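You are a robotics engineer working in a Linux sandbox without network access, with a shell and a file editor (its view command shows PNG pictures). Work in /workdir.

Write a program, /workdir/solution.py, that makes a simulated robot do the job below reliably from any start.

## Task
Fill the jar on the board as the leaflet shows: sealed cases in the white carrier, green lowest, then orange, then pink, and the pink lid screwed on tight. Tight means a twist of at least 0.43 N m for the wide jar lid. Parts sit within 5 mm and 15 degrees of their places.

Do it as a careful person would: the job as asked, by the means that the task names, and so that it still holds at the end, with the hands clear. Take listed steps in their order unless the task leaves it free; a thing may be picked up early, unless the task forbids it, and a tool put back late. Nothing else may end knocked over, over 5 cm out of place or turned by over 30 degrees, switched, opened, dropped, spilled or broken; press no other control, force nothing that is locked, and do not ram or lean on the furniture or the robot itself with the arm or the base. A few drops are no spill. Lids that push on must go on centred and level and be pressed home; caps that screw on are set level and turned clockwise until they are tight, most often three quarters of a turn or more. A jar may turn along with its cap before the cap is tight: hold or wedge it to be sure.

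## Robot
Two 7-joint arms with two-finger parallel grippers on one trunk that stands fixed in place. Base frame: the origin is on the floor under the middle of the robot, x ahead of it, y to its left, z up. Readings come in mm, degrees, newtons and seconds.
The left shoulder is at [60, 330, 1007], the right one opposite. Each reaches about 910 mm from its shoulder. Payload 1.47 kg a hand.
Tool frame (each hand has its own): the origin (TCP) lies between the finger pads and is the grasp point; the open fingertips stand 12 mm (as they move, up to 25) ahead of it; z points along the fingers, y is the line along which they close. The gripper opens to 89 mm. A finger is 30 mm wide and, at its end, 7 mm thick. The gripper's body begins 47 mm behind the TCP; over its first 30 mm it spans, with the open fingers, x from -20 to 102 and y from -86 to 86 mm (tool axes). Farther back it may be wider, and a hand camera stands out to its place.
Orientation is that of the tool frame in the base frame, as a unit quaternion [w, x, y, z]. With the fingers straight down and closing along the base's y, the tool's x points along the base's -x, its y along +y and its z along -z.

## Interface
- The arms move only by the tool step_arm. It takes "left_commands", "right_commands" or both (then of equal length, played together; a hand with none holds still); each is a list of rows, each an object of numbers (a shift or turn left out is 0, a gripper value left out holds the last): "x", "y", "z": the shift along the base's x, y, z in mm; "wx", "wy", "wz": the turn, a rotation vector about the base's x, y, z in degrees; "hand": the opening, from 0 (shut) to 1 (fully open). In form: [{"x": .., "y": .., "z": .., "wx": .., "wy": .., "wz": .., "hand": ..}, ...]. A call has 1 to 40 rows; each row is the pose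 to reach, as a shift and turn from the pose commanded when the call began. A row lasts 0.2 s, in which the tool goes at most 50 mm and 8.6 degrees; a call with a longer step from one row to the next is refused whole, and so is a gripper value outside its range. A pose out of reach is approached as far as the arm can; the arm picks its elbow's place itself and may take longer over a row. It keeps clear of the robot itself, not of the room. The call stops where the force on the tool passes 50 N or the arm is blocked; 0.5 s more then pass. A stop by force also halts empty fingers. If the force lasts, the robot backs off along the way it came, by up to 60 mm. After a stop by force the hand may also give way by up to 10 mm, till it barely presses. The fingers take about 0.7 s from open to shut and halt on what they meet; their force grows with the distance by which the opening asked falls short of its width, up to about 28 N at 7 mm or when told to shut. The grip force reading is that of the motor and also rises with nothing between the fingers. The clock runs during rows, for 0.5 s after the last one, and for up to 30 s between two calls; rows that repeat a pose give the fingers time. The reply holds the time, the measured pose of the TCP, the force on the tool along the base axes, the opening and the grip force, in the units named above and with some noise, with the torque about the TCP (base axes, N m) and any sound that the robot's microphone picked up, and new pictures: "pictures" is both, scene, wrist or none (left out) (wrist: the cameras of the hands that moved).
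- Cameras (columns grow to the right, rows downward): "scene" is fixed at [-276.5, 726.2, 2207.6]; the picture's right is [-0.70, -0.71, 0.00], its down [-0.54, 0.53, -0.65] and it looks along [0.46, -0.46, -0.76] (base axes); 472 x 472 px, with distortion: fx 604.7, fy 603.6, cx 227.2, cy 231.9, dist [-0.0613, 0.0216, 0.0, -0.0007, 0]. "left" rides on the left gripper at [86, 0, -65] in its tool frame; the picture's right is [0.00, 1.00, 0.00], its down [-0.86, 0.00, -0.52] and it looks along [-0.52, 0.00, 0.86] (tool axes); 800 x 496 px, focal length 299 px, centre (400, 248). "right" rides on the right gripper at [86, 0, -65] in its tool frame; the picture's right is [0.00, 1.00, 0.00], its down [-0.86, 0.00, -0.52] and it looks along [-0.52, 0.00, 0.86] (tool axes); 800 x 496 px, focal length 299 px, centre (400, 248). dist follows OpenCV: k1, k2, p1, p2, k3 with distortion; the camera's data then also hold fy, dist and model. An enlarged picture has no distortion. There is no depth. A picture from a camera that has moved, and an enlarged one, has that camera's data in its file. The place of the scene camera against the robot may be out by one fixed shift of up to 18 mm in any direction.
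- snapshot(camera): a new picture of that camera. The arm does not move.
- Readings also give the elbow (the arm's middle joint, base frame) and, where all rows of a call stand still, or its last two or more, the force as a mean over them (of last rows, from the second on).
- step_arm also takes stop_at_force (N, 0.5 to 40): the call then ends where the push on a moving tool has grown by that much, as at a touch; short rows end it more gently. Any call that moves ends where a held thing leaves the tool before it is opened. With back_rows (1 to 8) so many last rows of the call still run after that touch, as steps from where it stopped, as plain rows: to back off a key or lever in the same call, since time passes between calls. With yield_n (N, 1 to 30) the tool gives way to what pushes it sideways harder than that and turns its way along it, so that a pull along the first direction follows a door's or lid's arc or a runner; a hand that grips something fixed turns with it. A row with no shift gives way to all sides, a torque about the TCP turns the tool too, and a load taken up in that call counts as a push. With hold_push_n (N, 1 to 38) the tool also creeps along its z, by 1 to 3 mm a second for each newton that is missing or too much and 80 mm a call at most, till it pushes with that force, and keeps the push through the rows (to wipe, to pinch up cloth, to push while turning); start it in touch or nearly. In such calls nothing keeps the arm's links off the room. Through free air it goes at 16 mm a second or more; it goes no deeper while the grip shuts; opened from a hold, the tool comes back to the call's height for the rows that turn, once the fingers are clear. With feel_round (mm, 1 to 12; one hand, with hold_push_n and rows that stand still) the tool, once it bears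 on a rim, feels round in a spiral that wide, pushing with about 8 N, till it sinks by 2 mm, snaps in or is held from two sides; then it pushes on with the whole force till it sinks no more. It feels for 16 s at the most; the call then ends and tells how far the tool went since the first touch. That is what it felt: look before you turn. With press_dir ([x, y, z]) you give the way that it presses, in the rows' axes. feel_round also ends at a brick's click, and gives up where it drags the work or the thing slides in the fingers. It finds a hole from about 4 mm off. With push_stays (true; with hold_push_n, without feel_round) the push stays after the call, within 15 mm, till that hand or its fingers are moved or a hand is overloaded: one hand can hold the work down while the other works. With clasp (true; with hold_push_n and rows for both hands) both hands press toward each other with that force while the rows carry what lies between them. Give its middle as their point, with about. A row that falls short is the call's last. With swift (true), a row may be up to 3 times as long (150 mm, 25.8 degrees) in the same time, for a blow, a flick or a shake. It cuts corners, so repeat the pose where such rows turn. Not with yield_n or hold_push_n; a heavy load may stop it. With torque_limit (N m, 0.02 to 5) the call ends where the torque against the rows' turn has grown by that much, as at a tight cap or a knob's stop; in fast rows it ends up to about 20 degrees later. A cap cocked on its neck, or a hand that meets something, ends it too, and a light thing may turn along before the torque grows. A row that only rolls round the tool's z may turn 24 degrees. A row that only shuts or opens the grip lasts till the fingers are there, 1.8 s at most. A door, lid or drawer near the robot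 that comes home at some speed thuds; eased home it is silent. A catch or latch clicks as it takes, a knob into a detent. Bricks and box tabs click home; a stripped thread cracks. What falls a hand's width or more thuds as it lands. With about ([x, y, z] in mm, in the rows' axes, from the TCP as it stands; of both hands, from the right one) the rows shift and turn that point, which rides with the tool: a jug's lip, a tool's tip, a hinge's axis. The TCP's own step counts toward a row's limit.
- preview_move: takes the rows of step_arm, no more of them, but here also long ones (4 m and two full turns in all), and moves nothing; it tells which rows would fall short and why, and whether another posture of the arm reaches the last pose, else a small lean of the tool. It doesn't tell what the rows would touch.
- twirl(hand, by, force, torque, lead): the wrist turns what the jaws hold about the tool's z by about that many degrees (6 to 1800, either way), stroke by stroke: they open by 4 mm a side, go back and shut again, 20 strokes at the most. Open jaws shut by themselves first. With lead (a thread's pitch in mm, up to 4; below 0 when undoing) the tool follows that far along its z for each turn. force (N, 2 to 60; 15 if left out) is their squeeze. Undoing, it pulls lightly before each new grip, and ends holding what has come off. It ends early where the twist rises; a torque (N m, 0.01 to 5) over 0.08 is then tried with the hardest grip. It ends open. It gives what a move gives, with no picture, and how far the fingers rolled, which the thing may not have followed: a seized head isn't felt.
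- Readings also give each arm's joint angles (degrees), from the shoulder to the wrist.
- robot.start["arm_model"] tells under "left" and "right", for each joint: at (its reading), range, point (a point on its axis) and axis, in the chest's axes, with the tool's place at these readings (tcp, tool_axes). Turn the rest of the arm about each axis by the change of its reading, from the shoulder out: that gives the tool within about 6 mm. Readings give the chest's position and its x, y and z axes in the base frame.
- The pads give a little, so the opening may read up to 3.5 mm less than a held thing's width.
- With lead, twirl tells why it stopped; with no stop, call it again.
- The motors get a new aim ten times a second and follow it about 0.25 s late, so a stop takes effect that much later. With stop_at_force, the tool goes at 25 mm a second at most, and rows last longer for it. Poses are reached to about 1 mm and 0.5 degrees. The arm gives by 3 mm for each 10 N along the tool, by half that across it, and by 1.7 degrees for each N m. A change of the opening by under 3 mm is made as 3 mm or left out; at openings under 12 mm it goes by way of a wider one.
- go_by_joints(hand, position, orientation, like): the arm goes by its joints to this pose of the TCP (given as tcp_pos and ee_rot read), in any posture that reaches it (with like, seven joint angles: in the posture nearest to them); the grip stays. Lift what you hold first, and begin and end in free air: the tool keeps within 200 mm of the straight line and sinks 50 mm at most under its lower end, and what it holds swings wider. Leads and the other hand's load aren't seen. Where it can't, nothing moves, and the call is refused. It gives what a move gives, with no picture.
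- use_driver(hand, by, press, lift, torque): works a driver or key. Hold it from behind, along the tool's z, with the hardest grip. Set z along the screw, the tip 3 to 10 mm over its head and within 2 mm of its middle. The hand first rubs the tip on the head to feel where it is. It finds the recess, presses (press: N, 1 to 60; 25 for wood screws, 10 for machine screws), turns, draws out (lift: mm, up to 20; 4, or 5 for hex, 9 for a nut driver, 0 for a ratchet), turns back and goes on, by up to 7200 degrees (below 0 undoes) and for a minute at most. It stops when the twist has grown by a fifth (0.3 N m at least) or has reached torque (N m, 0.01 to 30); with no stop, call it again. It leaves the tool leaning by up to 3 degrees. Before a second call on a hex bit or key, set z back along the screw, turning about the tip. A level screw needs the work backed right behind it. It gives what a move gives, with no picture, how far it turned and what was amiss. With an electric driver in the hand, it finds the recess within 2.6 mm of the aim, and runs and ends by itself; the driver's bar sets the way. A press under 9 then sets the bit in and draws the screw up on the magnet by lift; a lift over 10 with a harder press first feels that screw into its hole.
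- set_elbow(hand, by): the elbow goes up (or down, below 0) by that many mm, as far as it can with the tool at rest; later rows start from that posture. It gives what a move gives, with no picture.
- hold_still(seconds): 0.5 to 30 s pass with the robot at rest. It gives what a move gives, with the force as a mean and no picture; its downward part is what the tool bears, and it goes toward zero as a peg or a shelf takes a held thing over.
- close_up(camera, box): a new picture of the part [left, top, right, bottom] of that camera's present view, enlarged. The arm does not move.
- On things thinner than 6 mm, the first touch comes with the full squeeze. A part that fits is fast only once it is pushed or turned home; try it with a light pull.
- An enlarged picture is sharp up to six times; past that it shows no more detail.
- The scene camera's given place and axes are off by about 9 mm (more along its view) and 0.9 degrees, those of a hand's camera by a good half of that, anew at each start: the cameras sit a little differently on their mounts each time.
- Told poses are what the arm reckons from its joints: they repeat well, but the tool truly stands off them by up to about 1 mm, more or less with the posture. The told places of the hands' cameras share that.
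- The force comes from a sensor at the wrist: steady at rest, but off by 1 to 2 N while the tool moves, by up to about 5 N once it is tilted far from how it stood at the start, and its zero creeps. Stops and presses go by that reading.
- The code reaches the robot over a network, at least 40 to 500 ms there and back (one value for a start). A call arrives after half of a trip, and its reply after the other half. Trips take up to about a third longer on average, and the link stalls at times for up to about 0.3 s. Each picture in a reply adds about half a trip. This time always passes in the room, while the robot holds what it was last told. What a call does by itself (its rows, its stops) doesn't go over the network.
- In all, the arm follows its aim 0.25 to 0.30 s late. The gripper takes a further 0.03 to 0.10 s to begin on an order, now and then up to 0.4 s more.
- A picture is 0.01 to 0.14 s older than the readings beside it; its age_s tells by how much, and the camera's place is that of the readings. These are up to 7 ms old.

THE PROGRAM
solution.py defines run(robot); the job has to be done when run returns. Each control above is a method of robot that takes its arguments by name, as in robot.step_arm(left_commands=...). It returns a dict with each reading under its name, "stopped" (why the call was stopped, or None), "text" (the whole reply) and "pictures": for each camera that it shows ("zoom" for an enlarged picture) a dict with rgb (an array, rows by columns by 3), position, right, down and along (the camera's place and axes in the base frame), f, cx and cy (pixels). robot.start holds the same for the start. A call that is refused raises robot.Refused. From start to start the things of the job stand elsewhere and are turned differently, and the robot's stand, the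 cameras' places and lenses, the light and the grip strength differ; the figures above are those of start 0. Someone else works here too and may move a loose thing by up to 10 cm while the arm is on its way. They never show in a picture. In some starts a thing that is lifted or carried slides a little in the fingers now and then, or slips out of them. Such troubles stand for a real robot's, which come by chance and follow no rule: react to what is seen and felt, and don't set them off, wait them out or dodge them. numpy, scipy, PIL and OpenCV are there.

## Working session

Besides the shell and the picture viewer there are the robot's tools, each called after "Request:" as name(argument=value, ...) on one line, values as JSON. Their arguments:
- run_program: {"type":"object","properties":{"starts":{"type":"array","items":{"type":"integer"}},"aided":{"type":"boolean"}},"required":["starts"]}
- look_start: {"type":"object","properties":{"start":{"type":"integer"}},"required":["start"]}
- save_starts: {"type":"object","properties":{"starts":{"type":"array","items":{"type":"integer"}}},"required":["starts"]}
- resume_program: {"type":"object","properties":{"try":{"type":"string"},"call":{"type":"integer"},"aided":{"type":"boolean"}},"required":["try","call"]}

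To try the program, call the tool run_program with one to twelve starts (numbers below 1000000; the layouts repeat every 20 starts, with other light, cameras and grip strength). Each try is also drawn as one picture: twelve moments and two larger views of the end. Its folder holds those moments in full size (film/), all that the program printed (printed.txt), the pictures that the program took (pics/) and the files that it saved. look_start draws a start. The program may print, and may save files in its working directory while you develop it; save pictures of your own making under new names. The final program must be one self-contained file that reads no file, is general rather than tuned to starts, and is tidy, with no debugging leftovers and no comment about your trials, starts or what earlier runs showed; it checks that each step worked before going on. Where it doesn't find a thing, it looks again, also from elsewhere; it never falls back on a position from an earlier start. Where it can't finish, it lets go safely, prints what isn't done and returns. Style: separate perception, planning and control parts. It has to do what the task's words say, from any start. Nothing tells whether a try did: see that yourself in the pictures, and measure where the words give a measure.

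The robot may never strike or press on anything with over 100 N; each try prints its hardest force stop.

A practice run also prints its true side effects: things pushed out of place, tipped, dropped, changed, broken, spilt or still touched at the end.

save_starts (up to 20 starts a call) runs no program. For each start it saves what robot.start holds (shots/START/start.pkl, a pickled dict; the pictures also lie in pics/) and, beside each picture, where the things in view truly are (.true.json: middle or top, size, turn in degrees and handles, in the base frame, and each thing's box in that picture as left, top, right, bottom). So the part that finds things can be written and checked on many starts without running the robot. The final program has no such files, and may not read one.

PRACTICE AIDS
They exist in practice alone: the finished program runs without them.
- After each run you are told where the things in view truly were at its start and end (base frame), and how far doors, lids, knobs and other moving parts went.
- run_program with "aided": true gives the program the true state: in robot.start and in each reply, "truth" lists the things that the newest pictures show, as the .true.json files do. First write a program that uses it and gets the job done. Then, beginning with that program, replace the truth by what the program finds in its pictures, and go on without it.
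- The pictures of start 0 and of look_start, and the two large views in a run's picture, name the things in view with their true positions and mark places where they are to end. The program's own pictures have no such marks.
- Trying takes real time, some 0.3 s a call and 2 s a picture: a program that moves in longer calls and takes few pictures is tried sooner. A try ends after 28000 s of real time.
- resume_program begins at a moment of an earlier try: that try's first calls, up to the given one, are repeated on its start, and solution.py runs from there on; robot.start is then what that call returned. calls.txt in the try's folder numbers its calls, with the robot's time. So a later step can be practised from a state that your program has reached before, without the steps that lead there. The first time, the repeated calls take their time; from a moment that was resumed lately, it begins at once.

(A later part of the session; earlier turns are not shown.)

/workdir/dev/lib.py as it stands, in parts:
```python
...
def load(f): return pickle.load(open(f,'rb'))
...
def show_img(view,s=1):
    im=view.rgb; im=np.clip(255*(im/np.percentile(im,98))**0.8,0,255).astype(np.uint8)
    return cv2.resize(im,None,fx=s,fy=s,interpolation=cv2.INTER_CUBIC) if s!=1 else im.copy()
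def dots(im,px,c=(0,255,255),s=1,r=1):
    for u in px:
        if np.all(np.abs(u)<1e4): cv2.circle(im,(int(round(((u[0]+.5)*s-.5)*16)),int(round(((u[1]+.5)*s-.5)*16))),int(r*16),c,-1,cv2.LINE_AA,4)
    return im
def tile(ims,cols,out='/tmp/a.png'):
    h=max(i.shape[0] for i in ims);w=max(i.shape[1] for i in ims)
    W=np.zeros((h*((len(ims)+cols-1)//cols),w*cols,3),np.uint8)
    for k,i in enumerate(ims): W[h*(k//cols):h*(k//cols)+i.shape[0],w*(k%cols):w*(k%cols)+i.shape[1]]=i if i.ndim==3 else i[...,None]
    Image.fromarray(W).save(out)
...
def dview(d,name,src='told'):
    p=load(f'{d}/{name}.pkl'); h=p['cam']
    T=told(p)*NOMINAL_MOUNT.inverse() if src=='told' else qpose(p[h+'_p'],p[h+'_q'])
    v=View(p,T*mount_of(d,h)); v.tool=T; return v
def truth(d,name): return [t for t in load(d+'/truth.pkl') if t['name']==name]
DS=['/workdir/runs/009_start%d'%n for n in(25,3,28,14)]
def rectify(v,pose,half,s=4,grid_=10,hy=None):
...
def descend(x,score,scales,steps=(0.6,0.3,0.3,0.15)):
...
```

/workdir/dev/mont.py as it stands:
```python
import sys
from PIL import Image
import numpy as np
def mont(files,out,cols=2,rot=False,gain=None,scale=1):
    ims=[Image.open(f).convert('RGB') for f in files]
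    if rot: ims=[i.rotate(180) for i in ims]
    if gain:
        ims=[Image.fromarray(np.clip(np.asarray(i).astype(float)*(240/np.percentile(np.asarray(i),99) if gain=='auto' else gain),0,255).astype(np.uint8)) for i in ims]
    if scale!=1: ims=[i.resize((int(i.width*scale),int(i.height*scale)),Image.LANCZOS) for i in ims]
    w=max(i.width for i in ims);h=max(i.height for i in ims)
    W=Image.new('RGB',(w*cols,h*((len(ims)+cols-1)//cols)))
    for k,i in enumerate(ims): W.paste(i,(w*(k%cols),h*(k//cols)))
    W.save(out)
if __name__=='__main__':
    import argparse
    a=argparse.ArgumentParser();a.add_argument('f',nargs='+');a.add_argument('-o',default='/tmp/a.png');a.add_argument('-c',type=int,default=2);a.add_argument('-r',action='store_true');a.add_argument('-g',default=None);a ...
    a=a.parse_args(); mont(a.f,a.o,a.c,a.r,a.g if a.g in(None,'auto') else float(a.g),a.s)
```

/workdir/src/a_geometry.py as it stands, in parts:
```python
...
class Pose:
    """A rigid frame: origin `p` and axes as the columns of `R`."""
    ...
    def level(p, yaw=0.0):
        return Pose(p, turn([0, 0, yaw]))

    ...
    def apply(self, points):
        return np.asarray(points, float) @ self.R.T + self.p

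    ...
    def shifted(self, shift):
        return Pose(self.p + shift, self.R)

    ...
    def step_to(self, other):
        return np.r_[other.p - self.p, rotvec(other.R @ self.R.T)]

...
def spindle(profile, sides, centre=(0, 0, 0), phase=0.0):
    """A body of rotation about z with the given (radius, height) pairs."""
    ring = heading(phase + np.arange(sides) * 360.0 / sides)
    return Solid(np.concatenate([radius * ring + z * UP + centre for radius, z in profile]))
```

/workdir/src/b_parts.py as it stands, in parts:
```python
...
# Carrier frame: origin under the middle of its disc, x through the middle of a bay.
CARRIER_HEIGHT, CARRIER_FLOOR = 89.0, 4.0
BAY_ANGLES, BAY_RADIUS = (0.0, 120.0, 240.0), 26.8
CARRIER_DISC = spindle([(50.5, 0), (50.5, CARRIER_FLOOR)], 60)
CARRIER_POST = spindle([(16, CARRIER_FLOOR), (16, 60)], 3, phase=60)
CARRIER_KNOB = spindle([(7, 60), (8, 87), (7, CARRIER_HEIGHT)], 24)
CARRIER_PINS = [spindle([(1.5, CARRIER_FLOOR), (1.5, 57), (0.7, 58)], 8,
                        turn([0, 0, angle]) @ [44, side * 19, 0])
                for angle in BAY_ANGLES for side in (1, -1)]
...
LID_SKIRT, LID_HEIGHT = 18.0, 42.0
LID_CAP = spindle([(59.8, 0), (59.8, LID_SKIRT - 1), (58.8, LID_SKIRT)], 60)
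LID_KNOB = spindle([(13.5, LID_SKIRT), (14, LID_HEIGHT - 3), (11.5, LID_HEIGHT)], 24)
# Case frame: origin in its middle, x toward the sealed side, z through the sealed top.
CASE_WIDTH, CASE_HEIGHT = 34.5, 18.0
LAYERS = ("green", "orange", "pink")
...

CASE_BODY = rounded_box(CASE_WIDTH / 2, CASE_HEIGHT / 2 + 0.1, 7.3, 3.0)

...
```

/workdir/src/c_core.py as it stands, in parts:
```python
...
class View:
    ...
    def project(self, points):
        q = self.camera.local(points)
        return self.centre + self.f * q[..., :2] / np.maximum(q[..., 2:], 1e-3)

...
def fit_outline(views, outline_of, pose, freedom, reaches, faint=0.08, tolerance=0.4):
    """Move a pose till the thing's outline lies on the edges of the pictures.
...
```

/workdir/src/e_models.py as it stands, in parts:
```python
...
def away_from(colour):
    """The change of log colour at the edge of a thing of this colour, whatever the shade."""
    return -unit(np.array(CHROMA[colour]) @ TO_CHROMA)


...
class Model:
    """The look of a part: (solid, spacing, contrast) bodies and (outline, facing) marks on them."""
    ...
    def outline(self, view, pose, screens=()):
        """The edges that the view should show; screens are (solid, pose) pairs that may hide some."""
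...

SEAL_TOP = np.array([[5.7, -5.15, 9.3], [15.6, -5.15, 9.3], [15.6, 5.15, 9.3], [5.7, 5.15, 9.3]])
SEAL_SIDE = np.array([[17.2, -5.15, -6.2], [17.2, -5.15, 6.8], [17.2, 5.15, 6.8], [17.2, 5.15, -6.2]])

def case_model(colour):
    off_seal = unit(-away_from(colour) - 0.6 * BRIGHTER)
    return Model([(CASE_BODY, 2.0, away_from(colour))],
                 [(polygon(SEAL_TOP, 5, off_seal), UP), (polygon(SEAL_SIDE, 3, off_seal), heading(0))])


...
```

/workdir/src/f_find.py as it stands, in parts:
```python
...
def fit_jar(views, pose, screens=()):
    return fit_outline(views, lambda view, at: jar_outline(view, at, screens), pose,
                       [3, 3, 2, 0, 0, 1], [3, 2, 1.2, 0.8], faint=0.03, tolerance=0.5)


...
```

View /tmp/a.png

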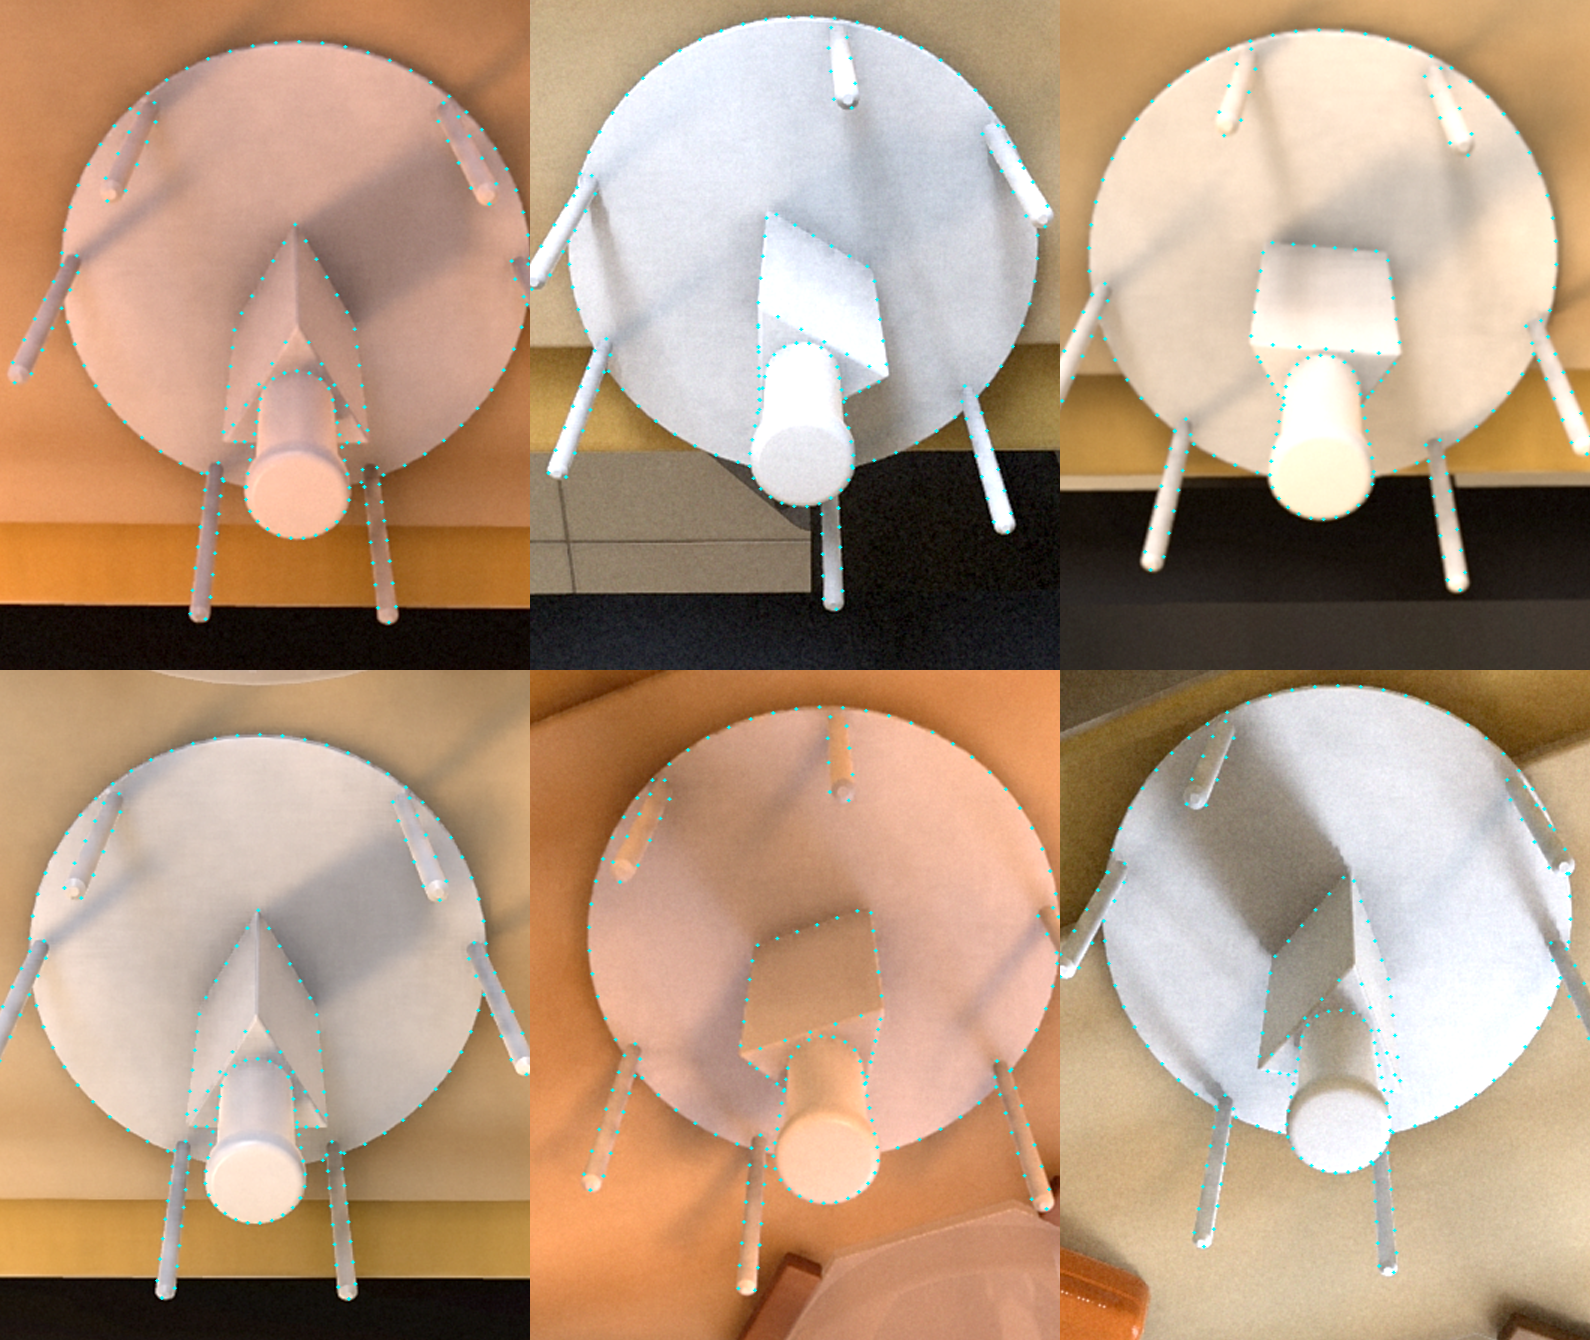

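```bash
cd /workdir; python - <<'E'
s=open('src/b_parts.py').read()
s=s.replace("CARRIER_HEIGHT, CARRIER_FLOOR = 89.0, 4.0","CARRIER_HEIGHT, CARRIER_FLOOR = 89.0, 3.0").replace("240.0), 26.8","240.0), 27.1")
s=s.replace("spindle([(16, CARRIER_FLOOR), (16, 60)], 3, phase=60)","spindle([(15.1, CARRIER_FLOOR), (15.1, 57)], 3, phase=60)")
s=s.replace("spindle([(7, 60), (8, 87), (7, CARRIER_HEIGHT)], 24)","spindle([(6.4, 57), (8, 87), (6.9, CARRIER_HEIGHT)], 24)")
s=s.replace("[(1.5, CARRIER_FLOOR), (1.5, 57), (0.7, 58)]","[(1.85, CARRIER_FLOOR), (1.85, 59), (0.9, 60)]").replace("[44, side * 19, 0]","[44.3, side * 18.25, 0]")
s=s.replace("CASE_WIDTH, CASE_HEIGHT = 34.5, 18.0","CASE_WIDTH, CASE_HEIGHT = 34.7, 18.2").replace("CASE_HEIGHT / 2 + 0.1","CASE_HEIGHT / 2")
open('src/b_parts.py','w').write(s)
s=open('src/e_models.py').read()
a=s.index('SEAL_TOP ='); b=s.index('\n\ndef case_model')
s=s[:a]+'''SEAL_TOP = np.array([[5.9, -5.1, 9.1], [15.5, -5.1, 9.1], [15.5, 5.1, 9.1], [5.9, 5.1, 9.1]])
SEAL_SIDE = np.array([[17.2, -5.1, -5.8], [17.2, -5.1, 6.7], [17.2, 5.1, 6.7], [17.2, 5.1, -5.8]])
'''+s[b:]
open('src/e_models.py','w').write(s)
E
cat > /tmp/t.py <<'E'
exec(open('/workdir/dev/lib.py').read())
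D=[]
for d in DS[2:]:
    C=truth(d,'wide jar lid')[0]
    for k in ('lid0','lid1','right_ba2','right_ba5','right_s1'):
        if os.path.exists(f'{d}/{k}.pkl'): D.append([dview(d,k),Pose.level([*C['centre'][:2],761]),Pose.level([*C['centre'][:2],761]),C['yaw']])
def score(x,pr=False):
    g=type('o',(),x); global M
    M=Model([(spindle([(g.R,0),(g.R1,g.h-g.e),(g.R1-g.e,g.h)],60),4,away_from('lid'))])
    S=[];Z=[]
    for e in D:
        v,P,P0,_=e; f=fit_outline([v],M.outline,P,[3,3,3,.01,.01,.01],[1.2,.8],faint=.04,tolerance=0.3); S.append(f.support); Z.append(P0.step_to(f.pose))
        if pr: e[1]=f.pose
    Z=np.array(Z)
    if pr: print({k:round(v,2) for k,v in x.items()},np.mean(S),Z.mean(0),Z.std(0))
    return np.mean(S)-0.03*Z[:,2].mean()**2
descend(dict(R=59.8,R1=59.8,h=18,e=1),score,dict(h=2,R=.5,R1=.5),(.6,.3,.15))
ims=[]
for v,P,_,yaw in [D[0],D[5],D[6]]:
    im=show_img(v,1.5); dots(im,v.project(P.apply(M.outline(v,P).points)),s=1.5,r=1.3); ims.append(im[30:700,280:920])
for v,P,_,yaw in [D[0],D[5],D[6]]: ims.append(rectify(v,Pose.level(P.p+40*UP,yaw),25,12,5))
tile(ims,3)
for d in DS:
    J=truth(d,'wide jar')[0]['centre']; B=Pose([*J[:2],761])
    for k in range(3):
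        v=dview(d,f'jar{k}'); f=fit_jar([v],B.shifted([1,-1,1])); v2=dview(d,f'jar{k}','read'); f2=fit_jar([v2],B.shifted([1,-1,1])); print('  close jar',B.step_to(f.pose)[[0,1,2,5]],B.step_to(f2.pose)[[0,1,2,5]],'%.2f'%f.support)
E
time python /tmp/t.py
```

```text
{'R': 59.8, 'R1': 59.8, 'h': 18, 'e': 1} 0.5569923448381912 [-0.19 -0.83 -1.97 -0.    0.    0.  ] [0.56 0.26 0.37 0.   0.   0.  ]
{'R': 59.2, 'R1': 59.2, 'h': 18, 'e': 1} 0.5553904135953764 [-0.39 -0.22 -0.05 -0.    0.   -0.  ] [0.87 0.49 0.29 0.   0.   0.  ]
{'R': 58.9, 'R1': 59.35, 'h': 18, 'e': 1} 0.5718289570026949 [-0.39 -0.1  -0.1  -0.    0.   -0.  ] [0.92 0.5  0.39 0.   0.   0.  ]
{'R': 58.98, 'R1': 59.35, 'h': 18, 'e': 1.15} 0.5724592298581075 [-0.38 -0.11  0.03 -0.    0.    0.  ] [0.9  0.49 0.41 0.   0.   0.  ]
  close jar [-0.29 -0.59 -0.32 -0.28] [-0.59 -0.01  0.07 -0.33] 0.59
  close jar [ 0.18 -0.35 -0.57 -0.3 ] [-0.46 -0.18 -0.54 -0.24] 0.65
  close jar [ 0.17 -0.46 -0.31  0.16] [-0.19 -0.03 -0.28  0.12] 0.62
  close jar [-0.03 -0.03  0.12 -0.09] [ 0.13  0.34  0.46 -0.07] 0.59
  close jar [-0.18 -0.19 -0.51 -0.24] [-0.33  0.23 -0.03 -0.29] 0.60
  close jar [ 0.26  0.6  -0.35 -0.14] [-0.01  0.84 -0.08 -0.18] 0.63
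  close jar [ 0.34 -1.45 -0.56 -0.05] [-0.42 -1.52 -0.67 -0.07] 0.56
  close jar [ 0.42 -0.89 -1.1  -0.13] [-0.37 -1.2  -1.   -0.21] 0.60
  close jar [ 0.72 -1.37 -1.01 -0.11] [-0.09 -1.32 -0.9  -0.04] 0.61
  close jar [-0.88 -0.87 -0.29 -0.29] [-0.6  -0.7  -0.01 -0.3 ] 0.54
  close jar [-0.25 -0.16 -0.43 -0.39] [ 0.12  0.15 -0.47 -0.53] 0.59
  close jar [ 0.01 -1.27 -0.15  0.14] [ 0.32 -0.67 -0.17  0.03] 0.64
real	0m9.480s
user	0m9.067s
sys	0m0.545s
```

View /tmp/a.png

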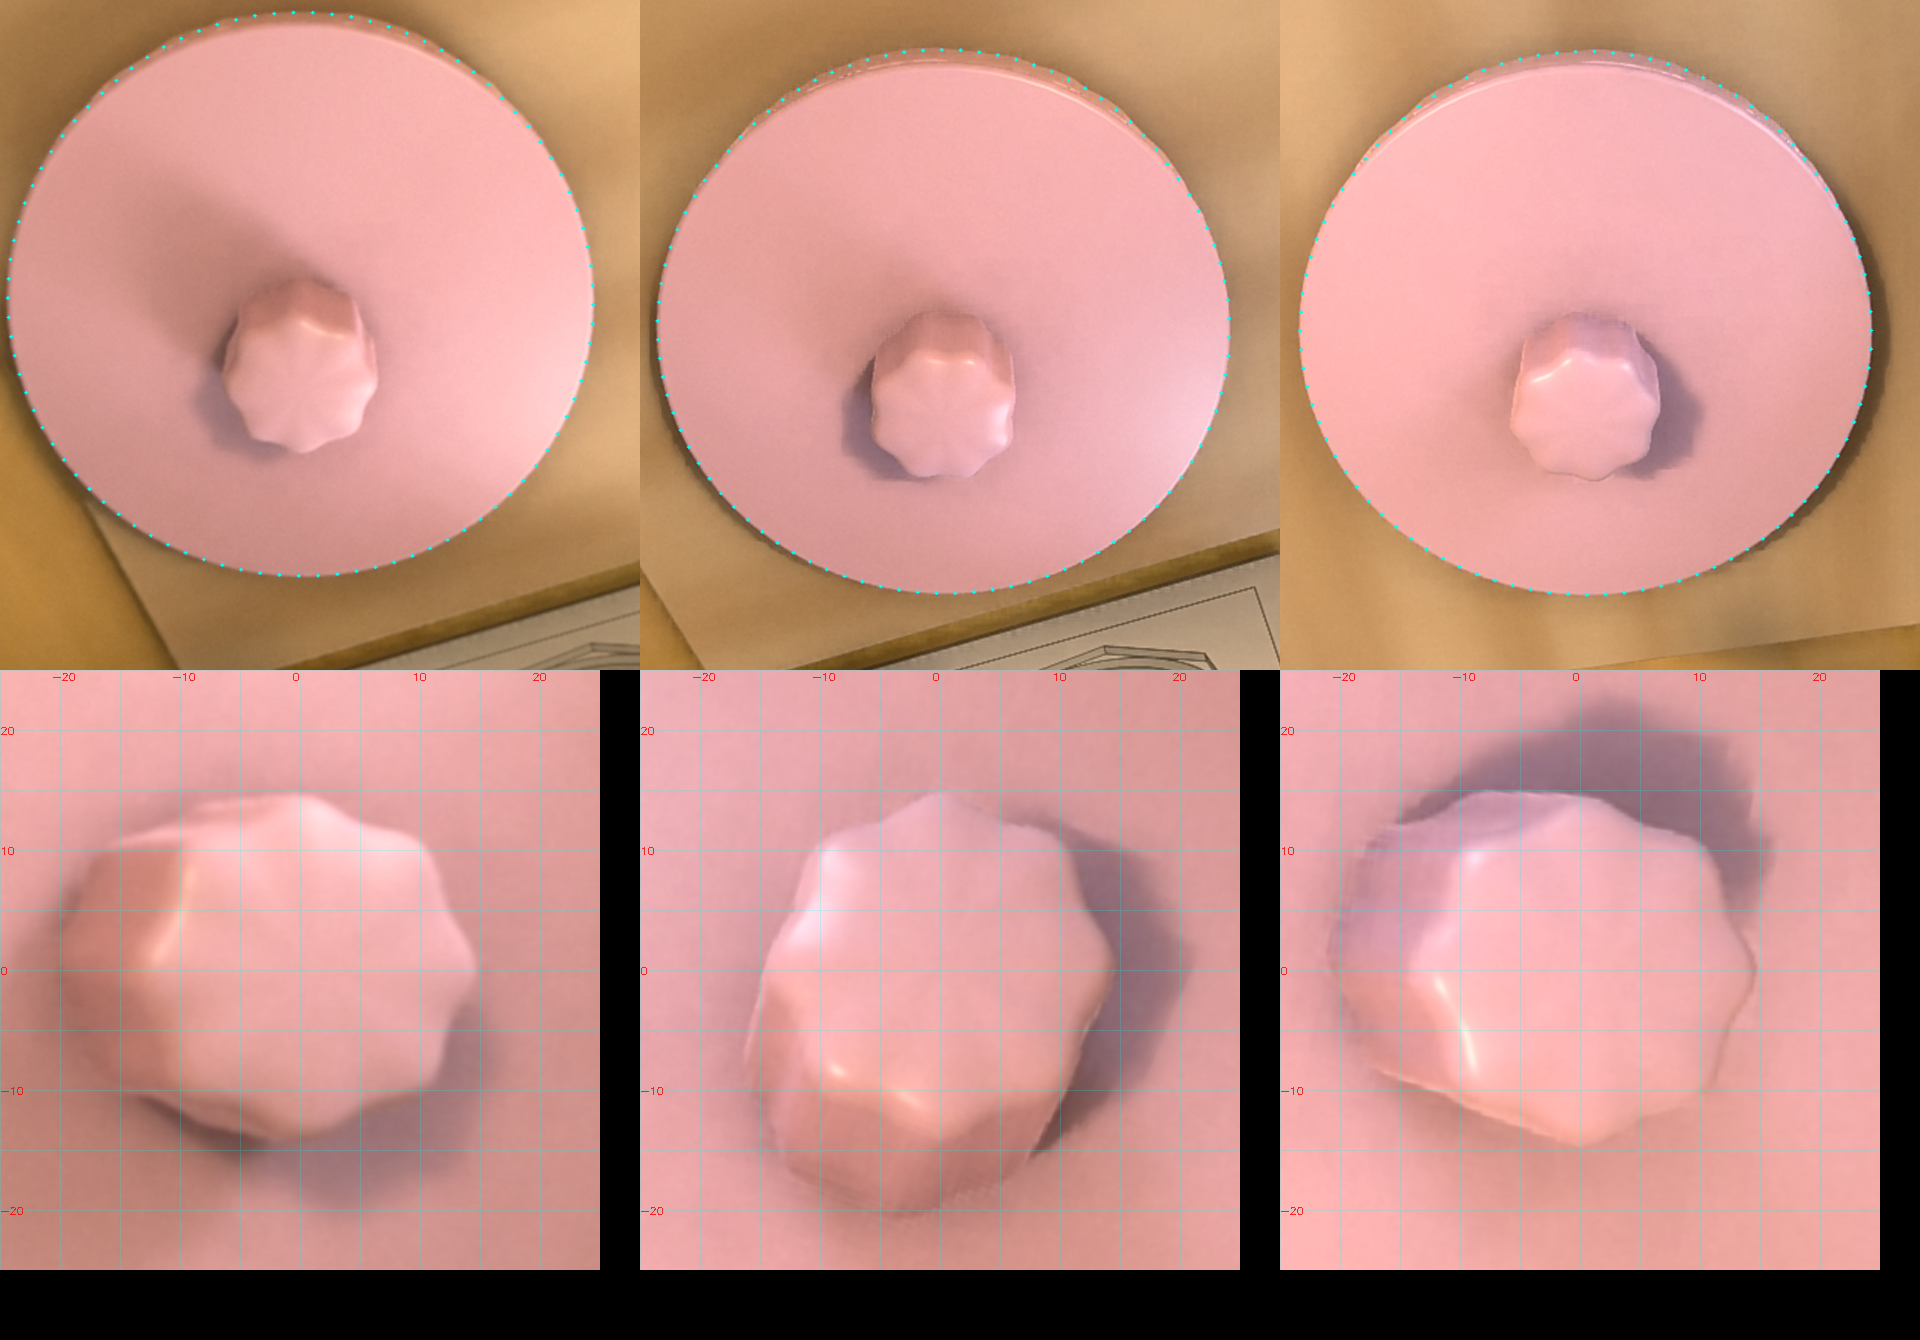

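```bash
cd /workdir; python - <<'E'
s=open('src/b_parts.py').read()
s=s.replace("[(59.8, 0), (59.8, LID_SKIRT - 1), (58.8, LID_SKIRT)]","[(59.1, 0), (59.35, LID_SKIRT - 1.1), (58.2, LID_SKIRT)]")
open('src/b_parts.py','w').write(s)
E
cat > /tmp/t.py <<'E'
exec(open('/workdir/dev/lib.py').read())
for n in range(20):
    s=load(f'/workdir/shots/{n}/start.pkl'); print(n,s['left_tcp_pos'],np.round(s['left_joint angles']),s['right_tcp_pos'],np.round(s['right_joint angles']),s['right_elbow'])
print(s['arm_model']['right'])
E
python /tmp/t.py; python dev/mont.py shots/19/pics/000_scene.png shots/11/pics/000_scene.png shots/14/pics/000_scene.png -c 3 -g auto -s 1.1 -o /tmp/a.png
```

```text
0 [422.2, 190.1, 1028.2] [  39.  -18.  -15.  125.   -5.   73. -154.] [358.6, -155.9, 1113.5] [  62.  -28.  -24.  117.  -11.   89. -138.] [35.2, -422.8, 1289.1]
1 [449.5, 108.9, 1045.3] [  27.   -6.    2.  111.    0.   75. -151.] [410.0, -215.1, 1079.5] [  79.  -34.  -44.  119.  -23.   87. -139.] [70.0, -467.0, 1271.0]
2 [444.7, 129.7, 1048.3] [  48.   -9.  -19.  113.   -3.   76. -150.] [334.6, -203.0, 1126.0] [  66.  -38.  -26.  119.  -16.   95. -137.] [23.0, -468.9, 1267.0]
3 [411.9, 210.3, 1059.4] [  84.  -36.  -48.  121.  -26.   86. -136.] [377.1, -105.7, 1072.6] [  47.  -18.  -10.  118.   -3.   80. -142.] [39.1, -366.1, 1302.0]
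4 [366.0, 141.8, 1120.0] [  60.  -24.  -22.  113.   -9.   89. -139.] [358.1, -158.6, 1113.3] [  63.  -28.  -24.  117.  -11.   89. -138.] [35.0, -426.1, 1288.0]
5 [411.6, 211.4, 1070.9] [  37.  -22.  -15.  121.   -6.   81. -156.] [424.7, -183.3, 1075.7] [  83.  -28.  -48.  115.  -20.   84. -140.] [84.9, -438.2, 1283.1]
6 [484.7, 84.5, 1046.1] [  24.    2.    6.  102.   -0.   76. -150.] [428.2, -319.1, 1033.9] [-65. -39.  50. 126.  29.  83. 154.] [29.3, -169.2, 1255.8]
7 [361.4, 149.8, 1097.9] [  63.  -27.  -24.  119.  -11.   87. -138.] [376.4, -108.7, 1085.9] [  56.  -19.  -18.  116.   -6.   83. -140.] [46.9, -377.9, 1300.0]
8 [443.5, 132.3, 1017.2] [  52.  -10.  -23.  118.   -4.   71. -149.] [405.2, -278.4, 1057.3] [  84.  -50.  -50.  124.  -36.   93. -136.] [76.8, -535.1, 1222.1]
9 [389.8, 34.3, 1061.1] [  37.   -7.    4.  109.    1.   78. -139.] [343.4, -310.8, 1115.1] [  66.  -51.  -34.  123.  -26.  101. -143.] [5.0, -523.0, 1226.0]
10 [436.0, 156.3, 1028.5] [  40.  -13.  -14.  120.   -3.   72. -152.] [351.7, -171.8, 1124.5] [  64.  -31.  -25.  116.  -12.   92. -138.] [31.9, -437.8, 1283.1]
11 [411.2, 211.4, 1066.8] [  38.  -22.  -15.  121.   -6.   80. -156.] [422.2, -188.3, 1058.7] [  82.  -29.  -48.  119.  -22.   82. -139.] [82.9, -447.0, 1280.0]
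12 [430.4, 169.7, 1064.9] [  40.  -15.  -14.  116.   -4.   79. -153.] [432.3, -164.4, 1048.0] [  85.  -24.  -51.  117.  -19.   79. -139.] [92.9, -423.2, 1288.0]
13 [382.6, 82.8, 1073.8] [  42.  -14.   -4.  114.   -1.   80. -142.] [408.1, -218.3, 1073.3] [  78.  -35.  -44.  120.  -24.   87. -139.] [67.9, -470.0, 1269.0]
14 [325.9, 217.1, 1126.7] [  67.  -41.  -26.  121.  -17.   97. -136.] [378.4, -100.5, 1070.5] [  48.  -17.  -10.  117.   -3.   80. -141.] [42.2, -363.0, 1302.2]
15 [454.3, 663.3, 1024.7] [-15.   8. -28.  98.   4.  74. 137.] [435.5, -244.7, 1125.7] [  91.  -38.  -52.  106.  -29.   98. -139.] [103.9, -482.8, 1258.0]
16 [435.1, 157.2, 1029.5] [  84.  -22.  -50.  120.  -17.   75. -141.] [436.1, -256.4, 1051.4] [  90.  -45.  -56.  119.  -36.   90. -136.] [104.9, -516.0, 1235.0]
17 [424.3, 183.8, 1029.8] [  69.  -23.  -40.  123.  -15.   75. -145.] [372.3, -121.7, 1089.0] [  58.  -21.  -20.  117.   -7.   84. -139.] [42.9, -390.9, 1297.9]
18 [389.2, 249.4, 1095.4] [  77.  -41.  -42.  120.  -26.   93. -139.] [376.8, -108.2, 1100.2] [  53.  -18.  -15.  113.   -5.   85. -140.] [45.0, -372.3, 1301.0]
19 [528.7, 43.4, 1029.7] [   6.   16.   30.   89.   -8.   77. -143.] [418.2, -393.9, 1050.4] [-60. -31.  39. 124.  19.  81. 152.] [31.0, -214.9, 1279.9]
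{'at': [-59.81, -30.67, 38.85, 124.54, 18.97, 80.75, 151.8], 'range': [[-175.0, 175.0], [-116.0, 118.0], [-175.0, 175.0], [-3.0, 181.0], [-175.0, 175.0], [-95.0, 178.0], [-175.0, 175.0]], 'point': [[60.0, -330.0, 0.0], [60.0, -330.0, 0.0], [-15.1, -200.8, 252.0], [31.0, -214.6, 272.9], [351.1, -358.1, 290.3], [351.1, -358.1, 290.3], [418.1, -394.0, 193.3]], 'axis': [[0.0, 0.0, 1.0], [0.8644, 0.5028, 0.0], [-0.2565, 0.4409, 0.8601], [0.4019, 0.8579, -0.32], [0.8695, -0.4672, -0.1604], [0.4734, 0.8808, 0.0009], [0.0007, 0.0006, -1.0]], 'slides': [False, False, False, False, False, False, False], 'tcp': [418.2, -393.9, 43.5], 'tool_axes': [[-1.0, 0.0009, -0.0007], [0.0009, 1.0, 0.0006], [0.0007, 0.0006, -1.0]]}
```

View /tmp/a.png

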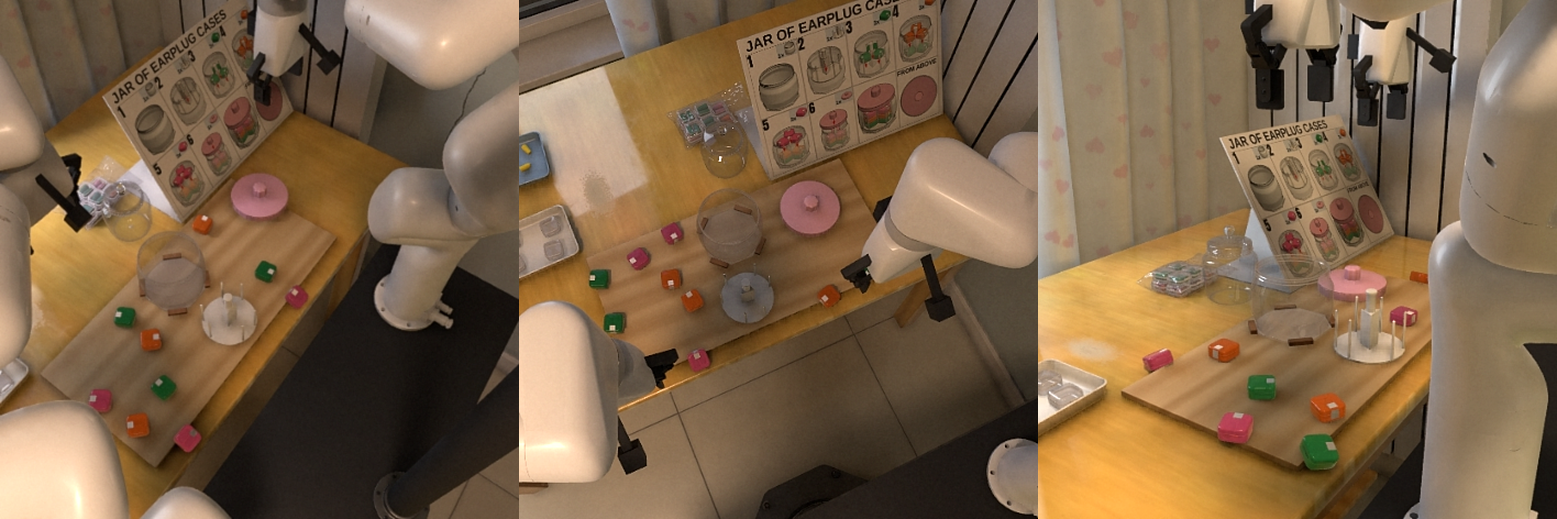

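```bash
cd /workdir; df -h . | tail -1; du -sh runs; ls runs/007_start1/pics | head; head -30 runs/007_start1/calls.txt; cat runs/007_start1/pics/$(ls runs/007_start1/pics | grep json | head -1) | head -c 700; tail -5 runs/007_start1/printed.txt
```

```text
/dev/vda        252G  2.0G   80G   3% /
439M	runs
030_right.json
030_right.png
038_zoom.json
038_zoom.png
045_zoom.json
045_zoom.png
048_zoom.json
048_zoom.png
052_zoom.json
052_zoom.png
1 2.3 s go_by_joints
2 5.8 s go_by_joints
3 5.9 s close_up
4 10.0 s go_by_joints
5 10.1 s close_up
6 13.6 s go_by_joints
7 13.8 s close_up
8 17.2 s go_by_joints
9 18.4 s step_arm
10 19.4 s step_arm
11 19.4 s close_up
12 21.0 s step_arm
13 22.4 s step_arm
14 23.9 s step_arm
15 23.9 s close_up
16 30.0 s step_arm
17 30.1 s close_up
18 31.5 s step_arm
19 32.6 s step_arm
20 32.7 s close_up
21 35.7 s go_by_joints
22 37.5 s step_arm
23 37.6 s close_up
24 38.2 s snapshot
25 39.2 s step_arm
26 40.1 s step_arm
27 40.9 s step_arm
28 41.7 s step_arm
29 42.5 s step_arm
30 43.7 s step_arm
{"position": [459.2, -156.5, 944.1], "right": [0.9561, 0.2929, 0.0009], "down": [0.2501, -0.818, 0.518], "along": [0.1525, -0.4951, -0.8554], "f": 298.6, "cx": 400.0, "cy": 248.0, "age_s": 0.043}move right [599.2 -20.9 836.1] -> [599.2 -20.8 836.7] angerr 0.11 F [-0.1, -0.3, -0.1] open 34.8 stop None t 89.9
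grip right 39 38.9 0.1 [-0.3, -0.3, -0.1] 91.0
: [[1.0, 0.0, 0.0], [0.0, 1.0, 0.0], [0.0, 0.0, 1.0]]
move right [599.2 -20.8 920. ] -> [598.7 -21.2 919.4] angerr 0.00 F [-0.4, -0.5, -0.5] open 38.9 stop None t 92.2
[{'name': 'case carrier', 'centre': [587.0, -43.0, 809.0], 'size': [101.0, 101.0, 89.0], 'yaw': -59.0, 'tilt': 0, 'foot_top_z': [765.0, 854.0]}, {'name': 'sealed case', 'centre': [600.0, -20.0, 778.0], 'size': [35.0, 35.0, 18.0], 'yaw': 150.0, 'tilt': 0, 'foot_top_z': [769.0, 787.0]}, {'name': 'sealed case', 'centre': [560.0, -42.0, 778.0], 'size': [35.0, 35.0, 18.0], 'yaw': -95.0, 'tilt': 0, 'foot_top_z': [769.0, 787.0]}, {'name': 'wide jar', 'centre': [587.0, -41.0, 810.0], 'size': [126.0, 126.0, 98.0], 'yaw': -90.0, 'tilt': 0, 'foot_top_z': [761.0, 859.0]}]
```

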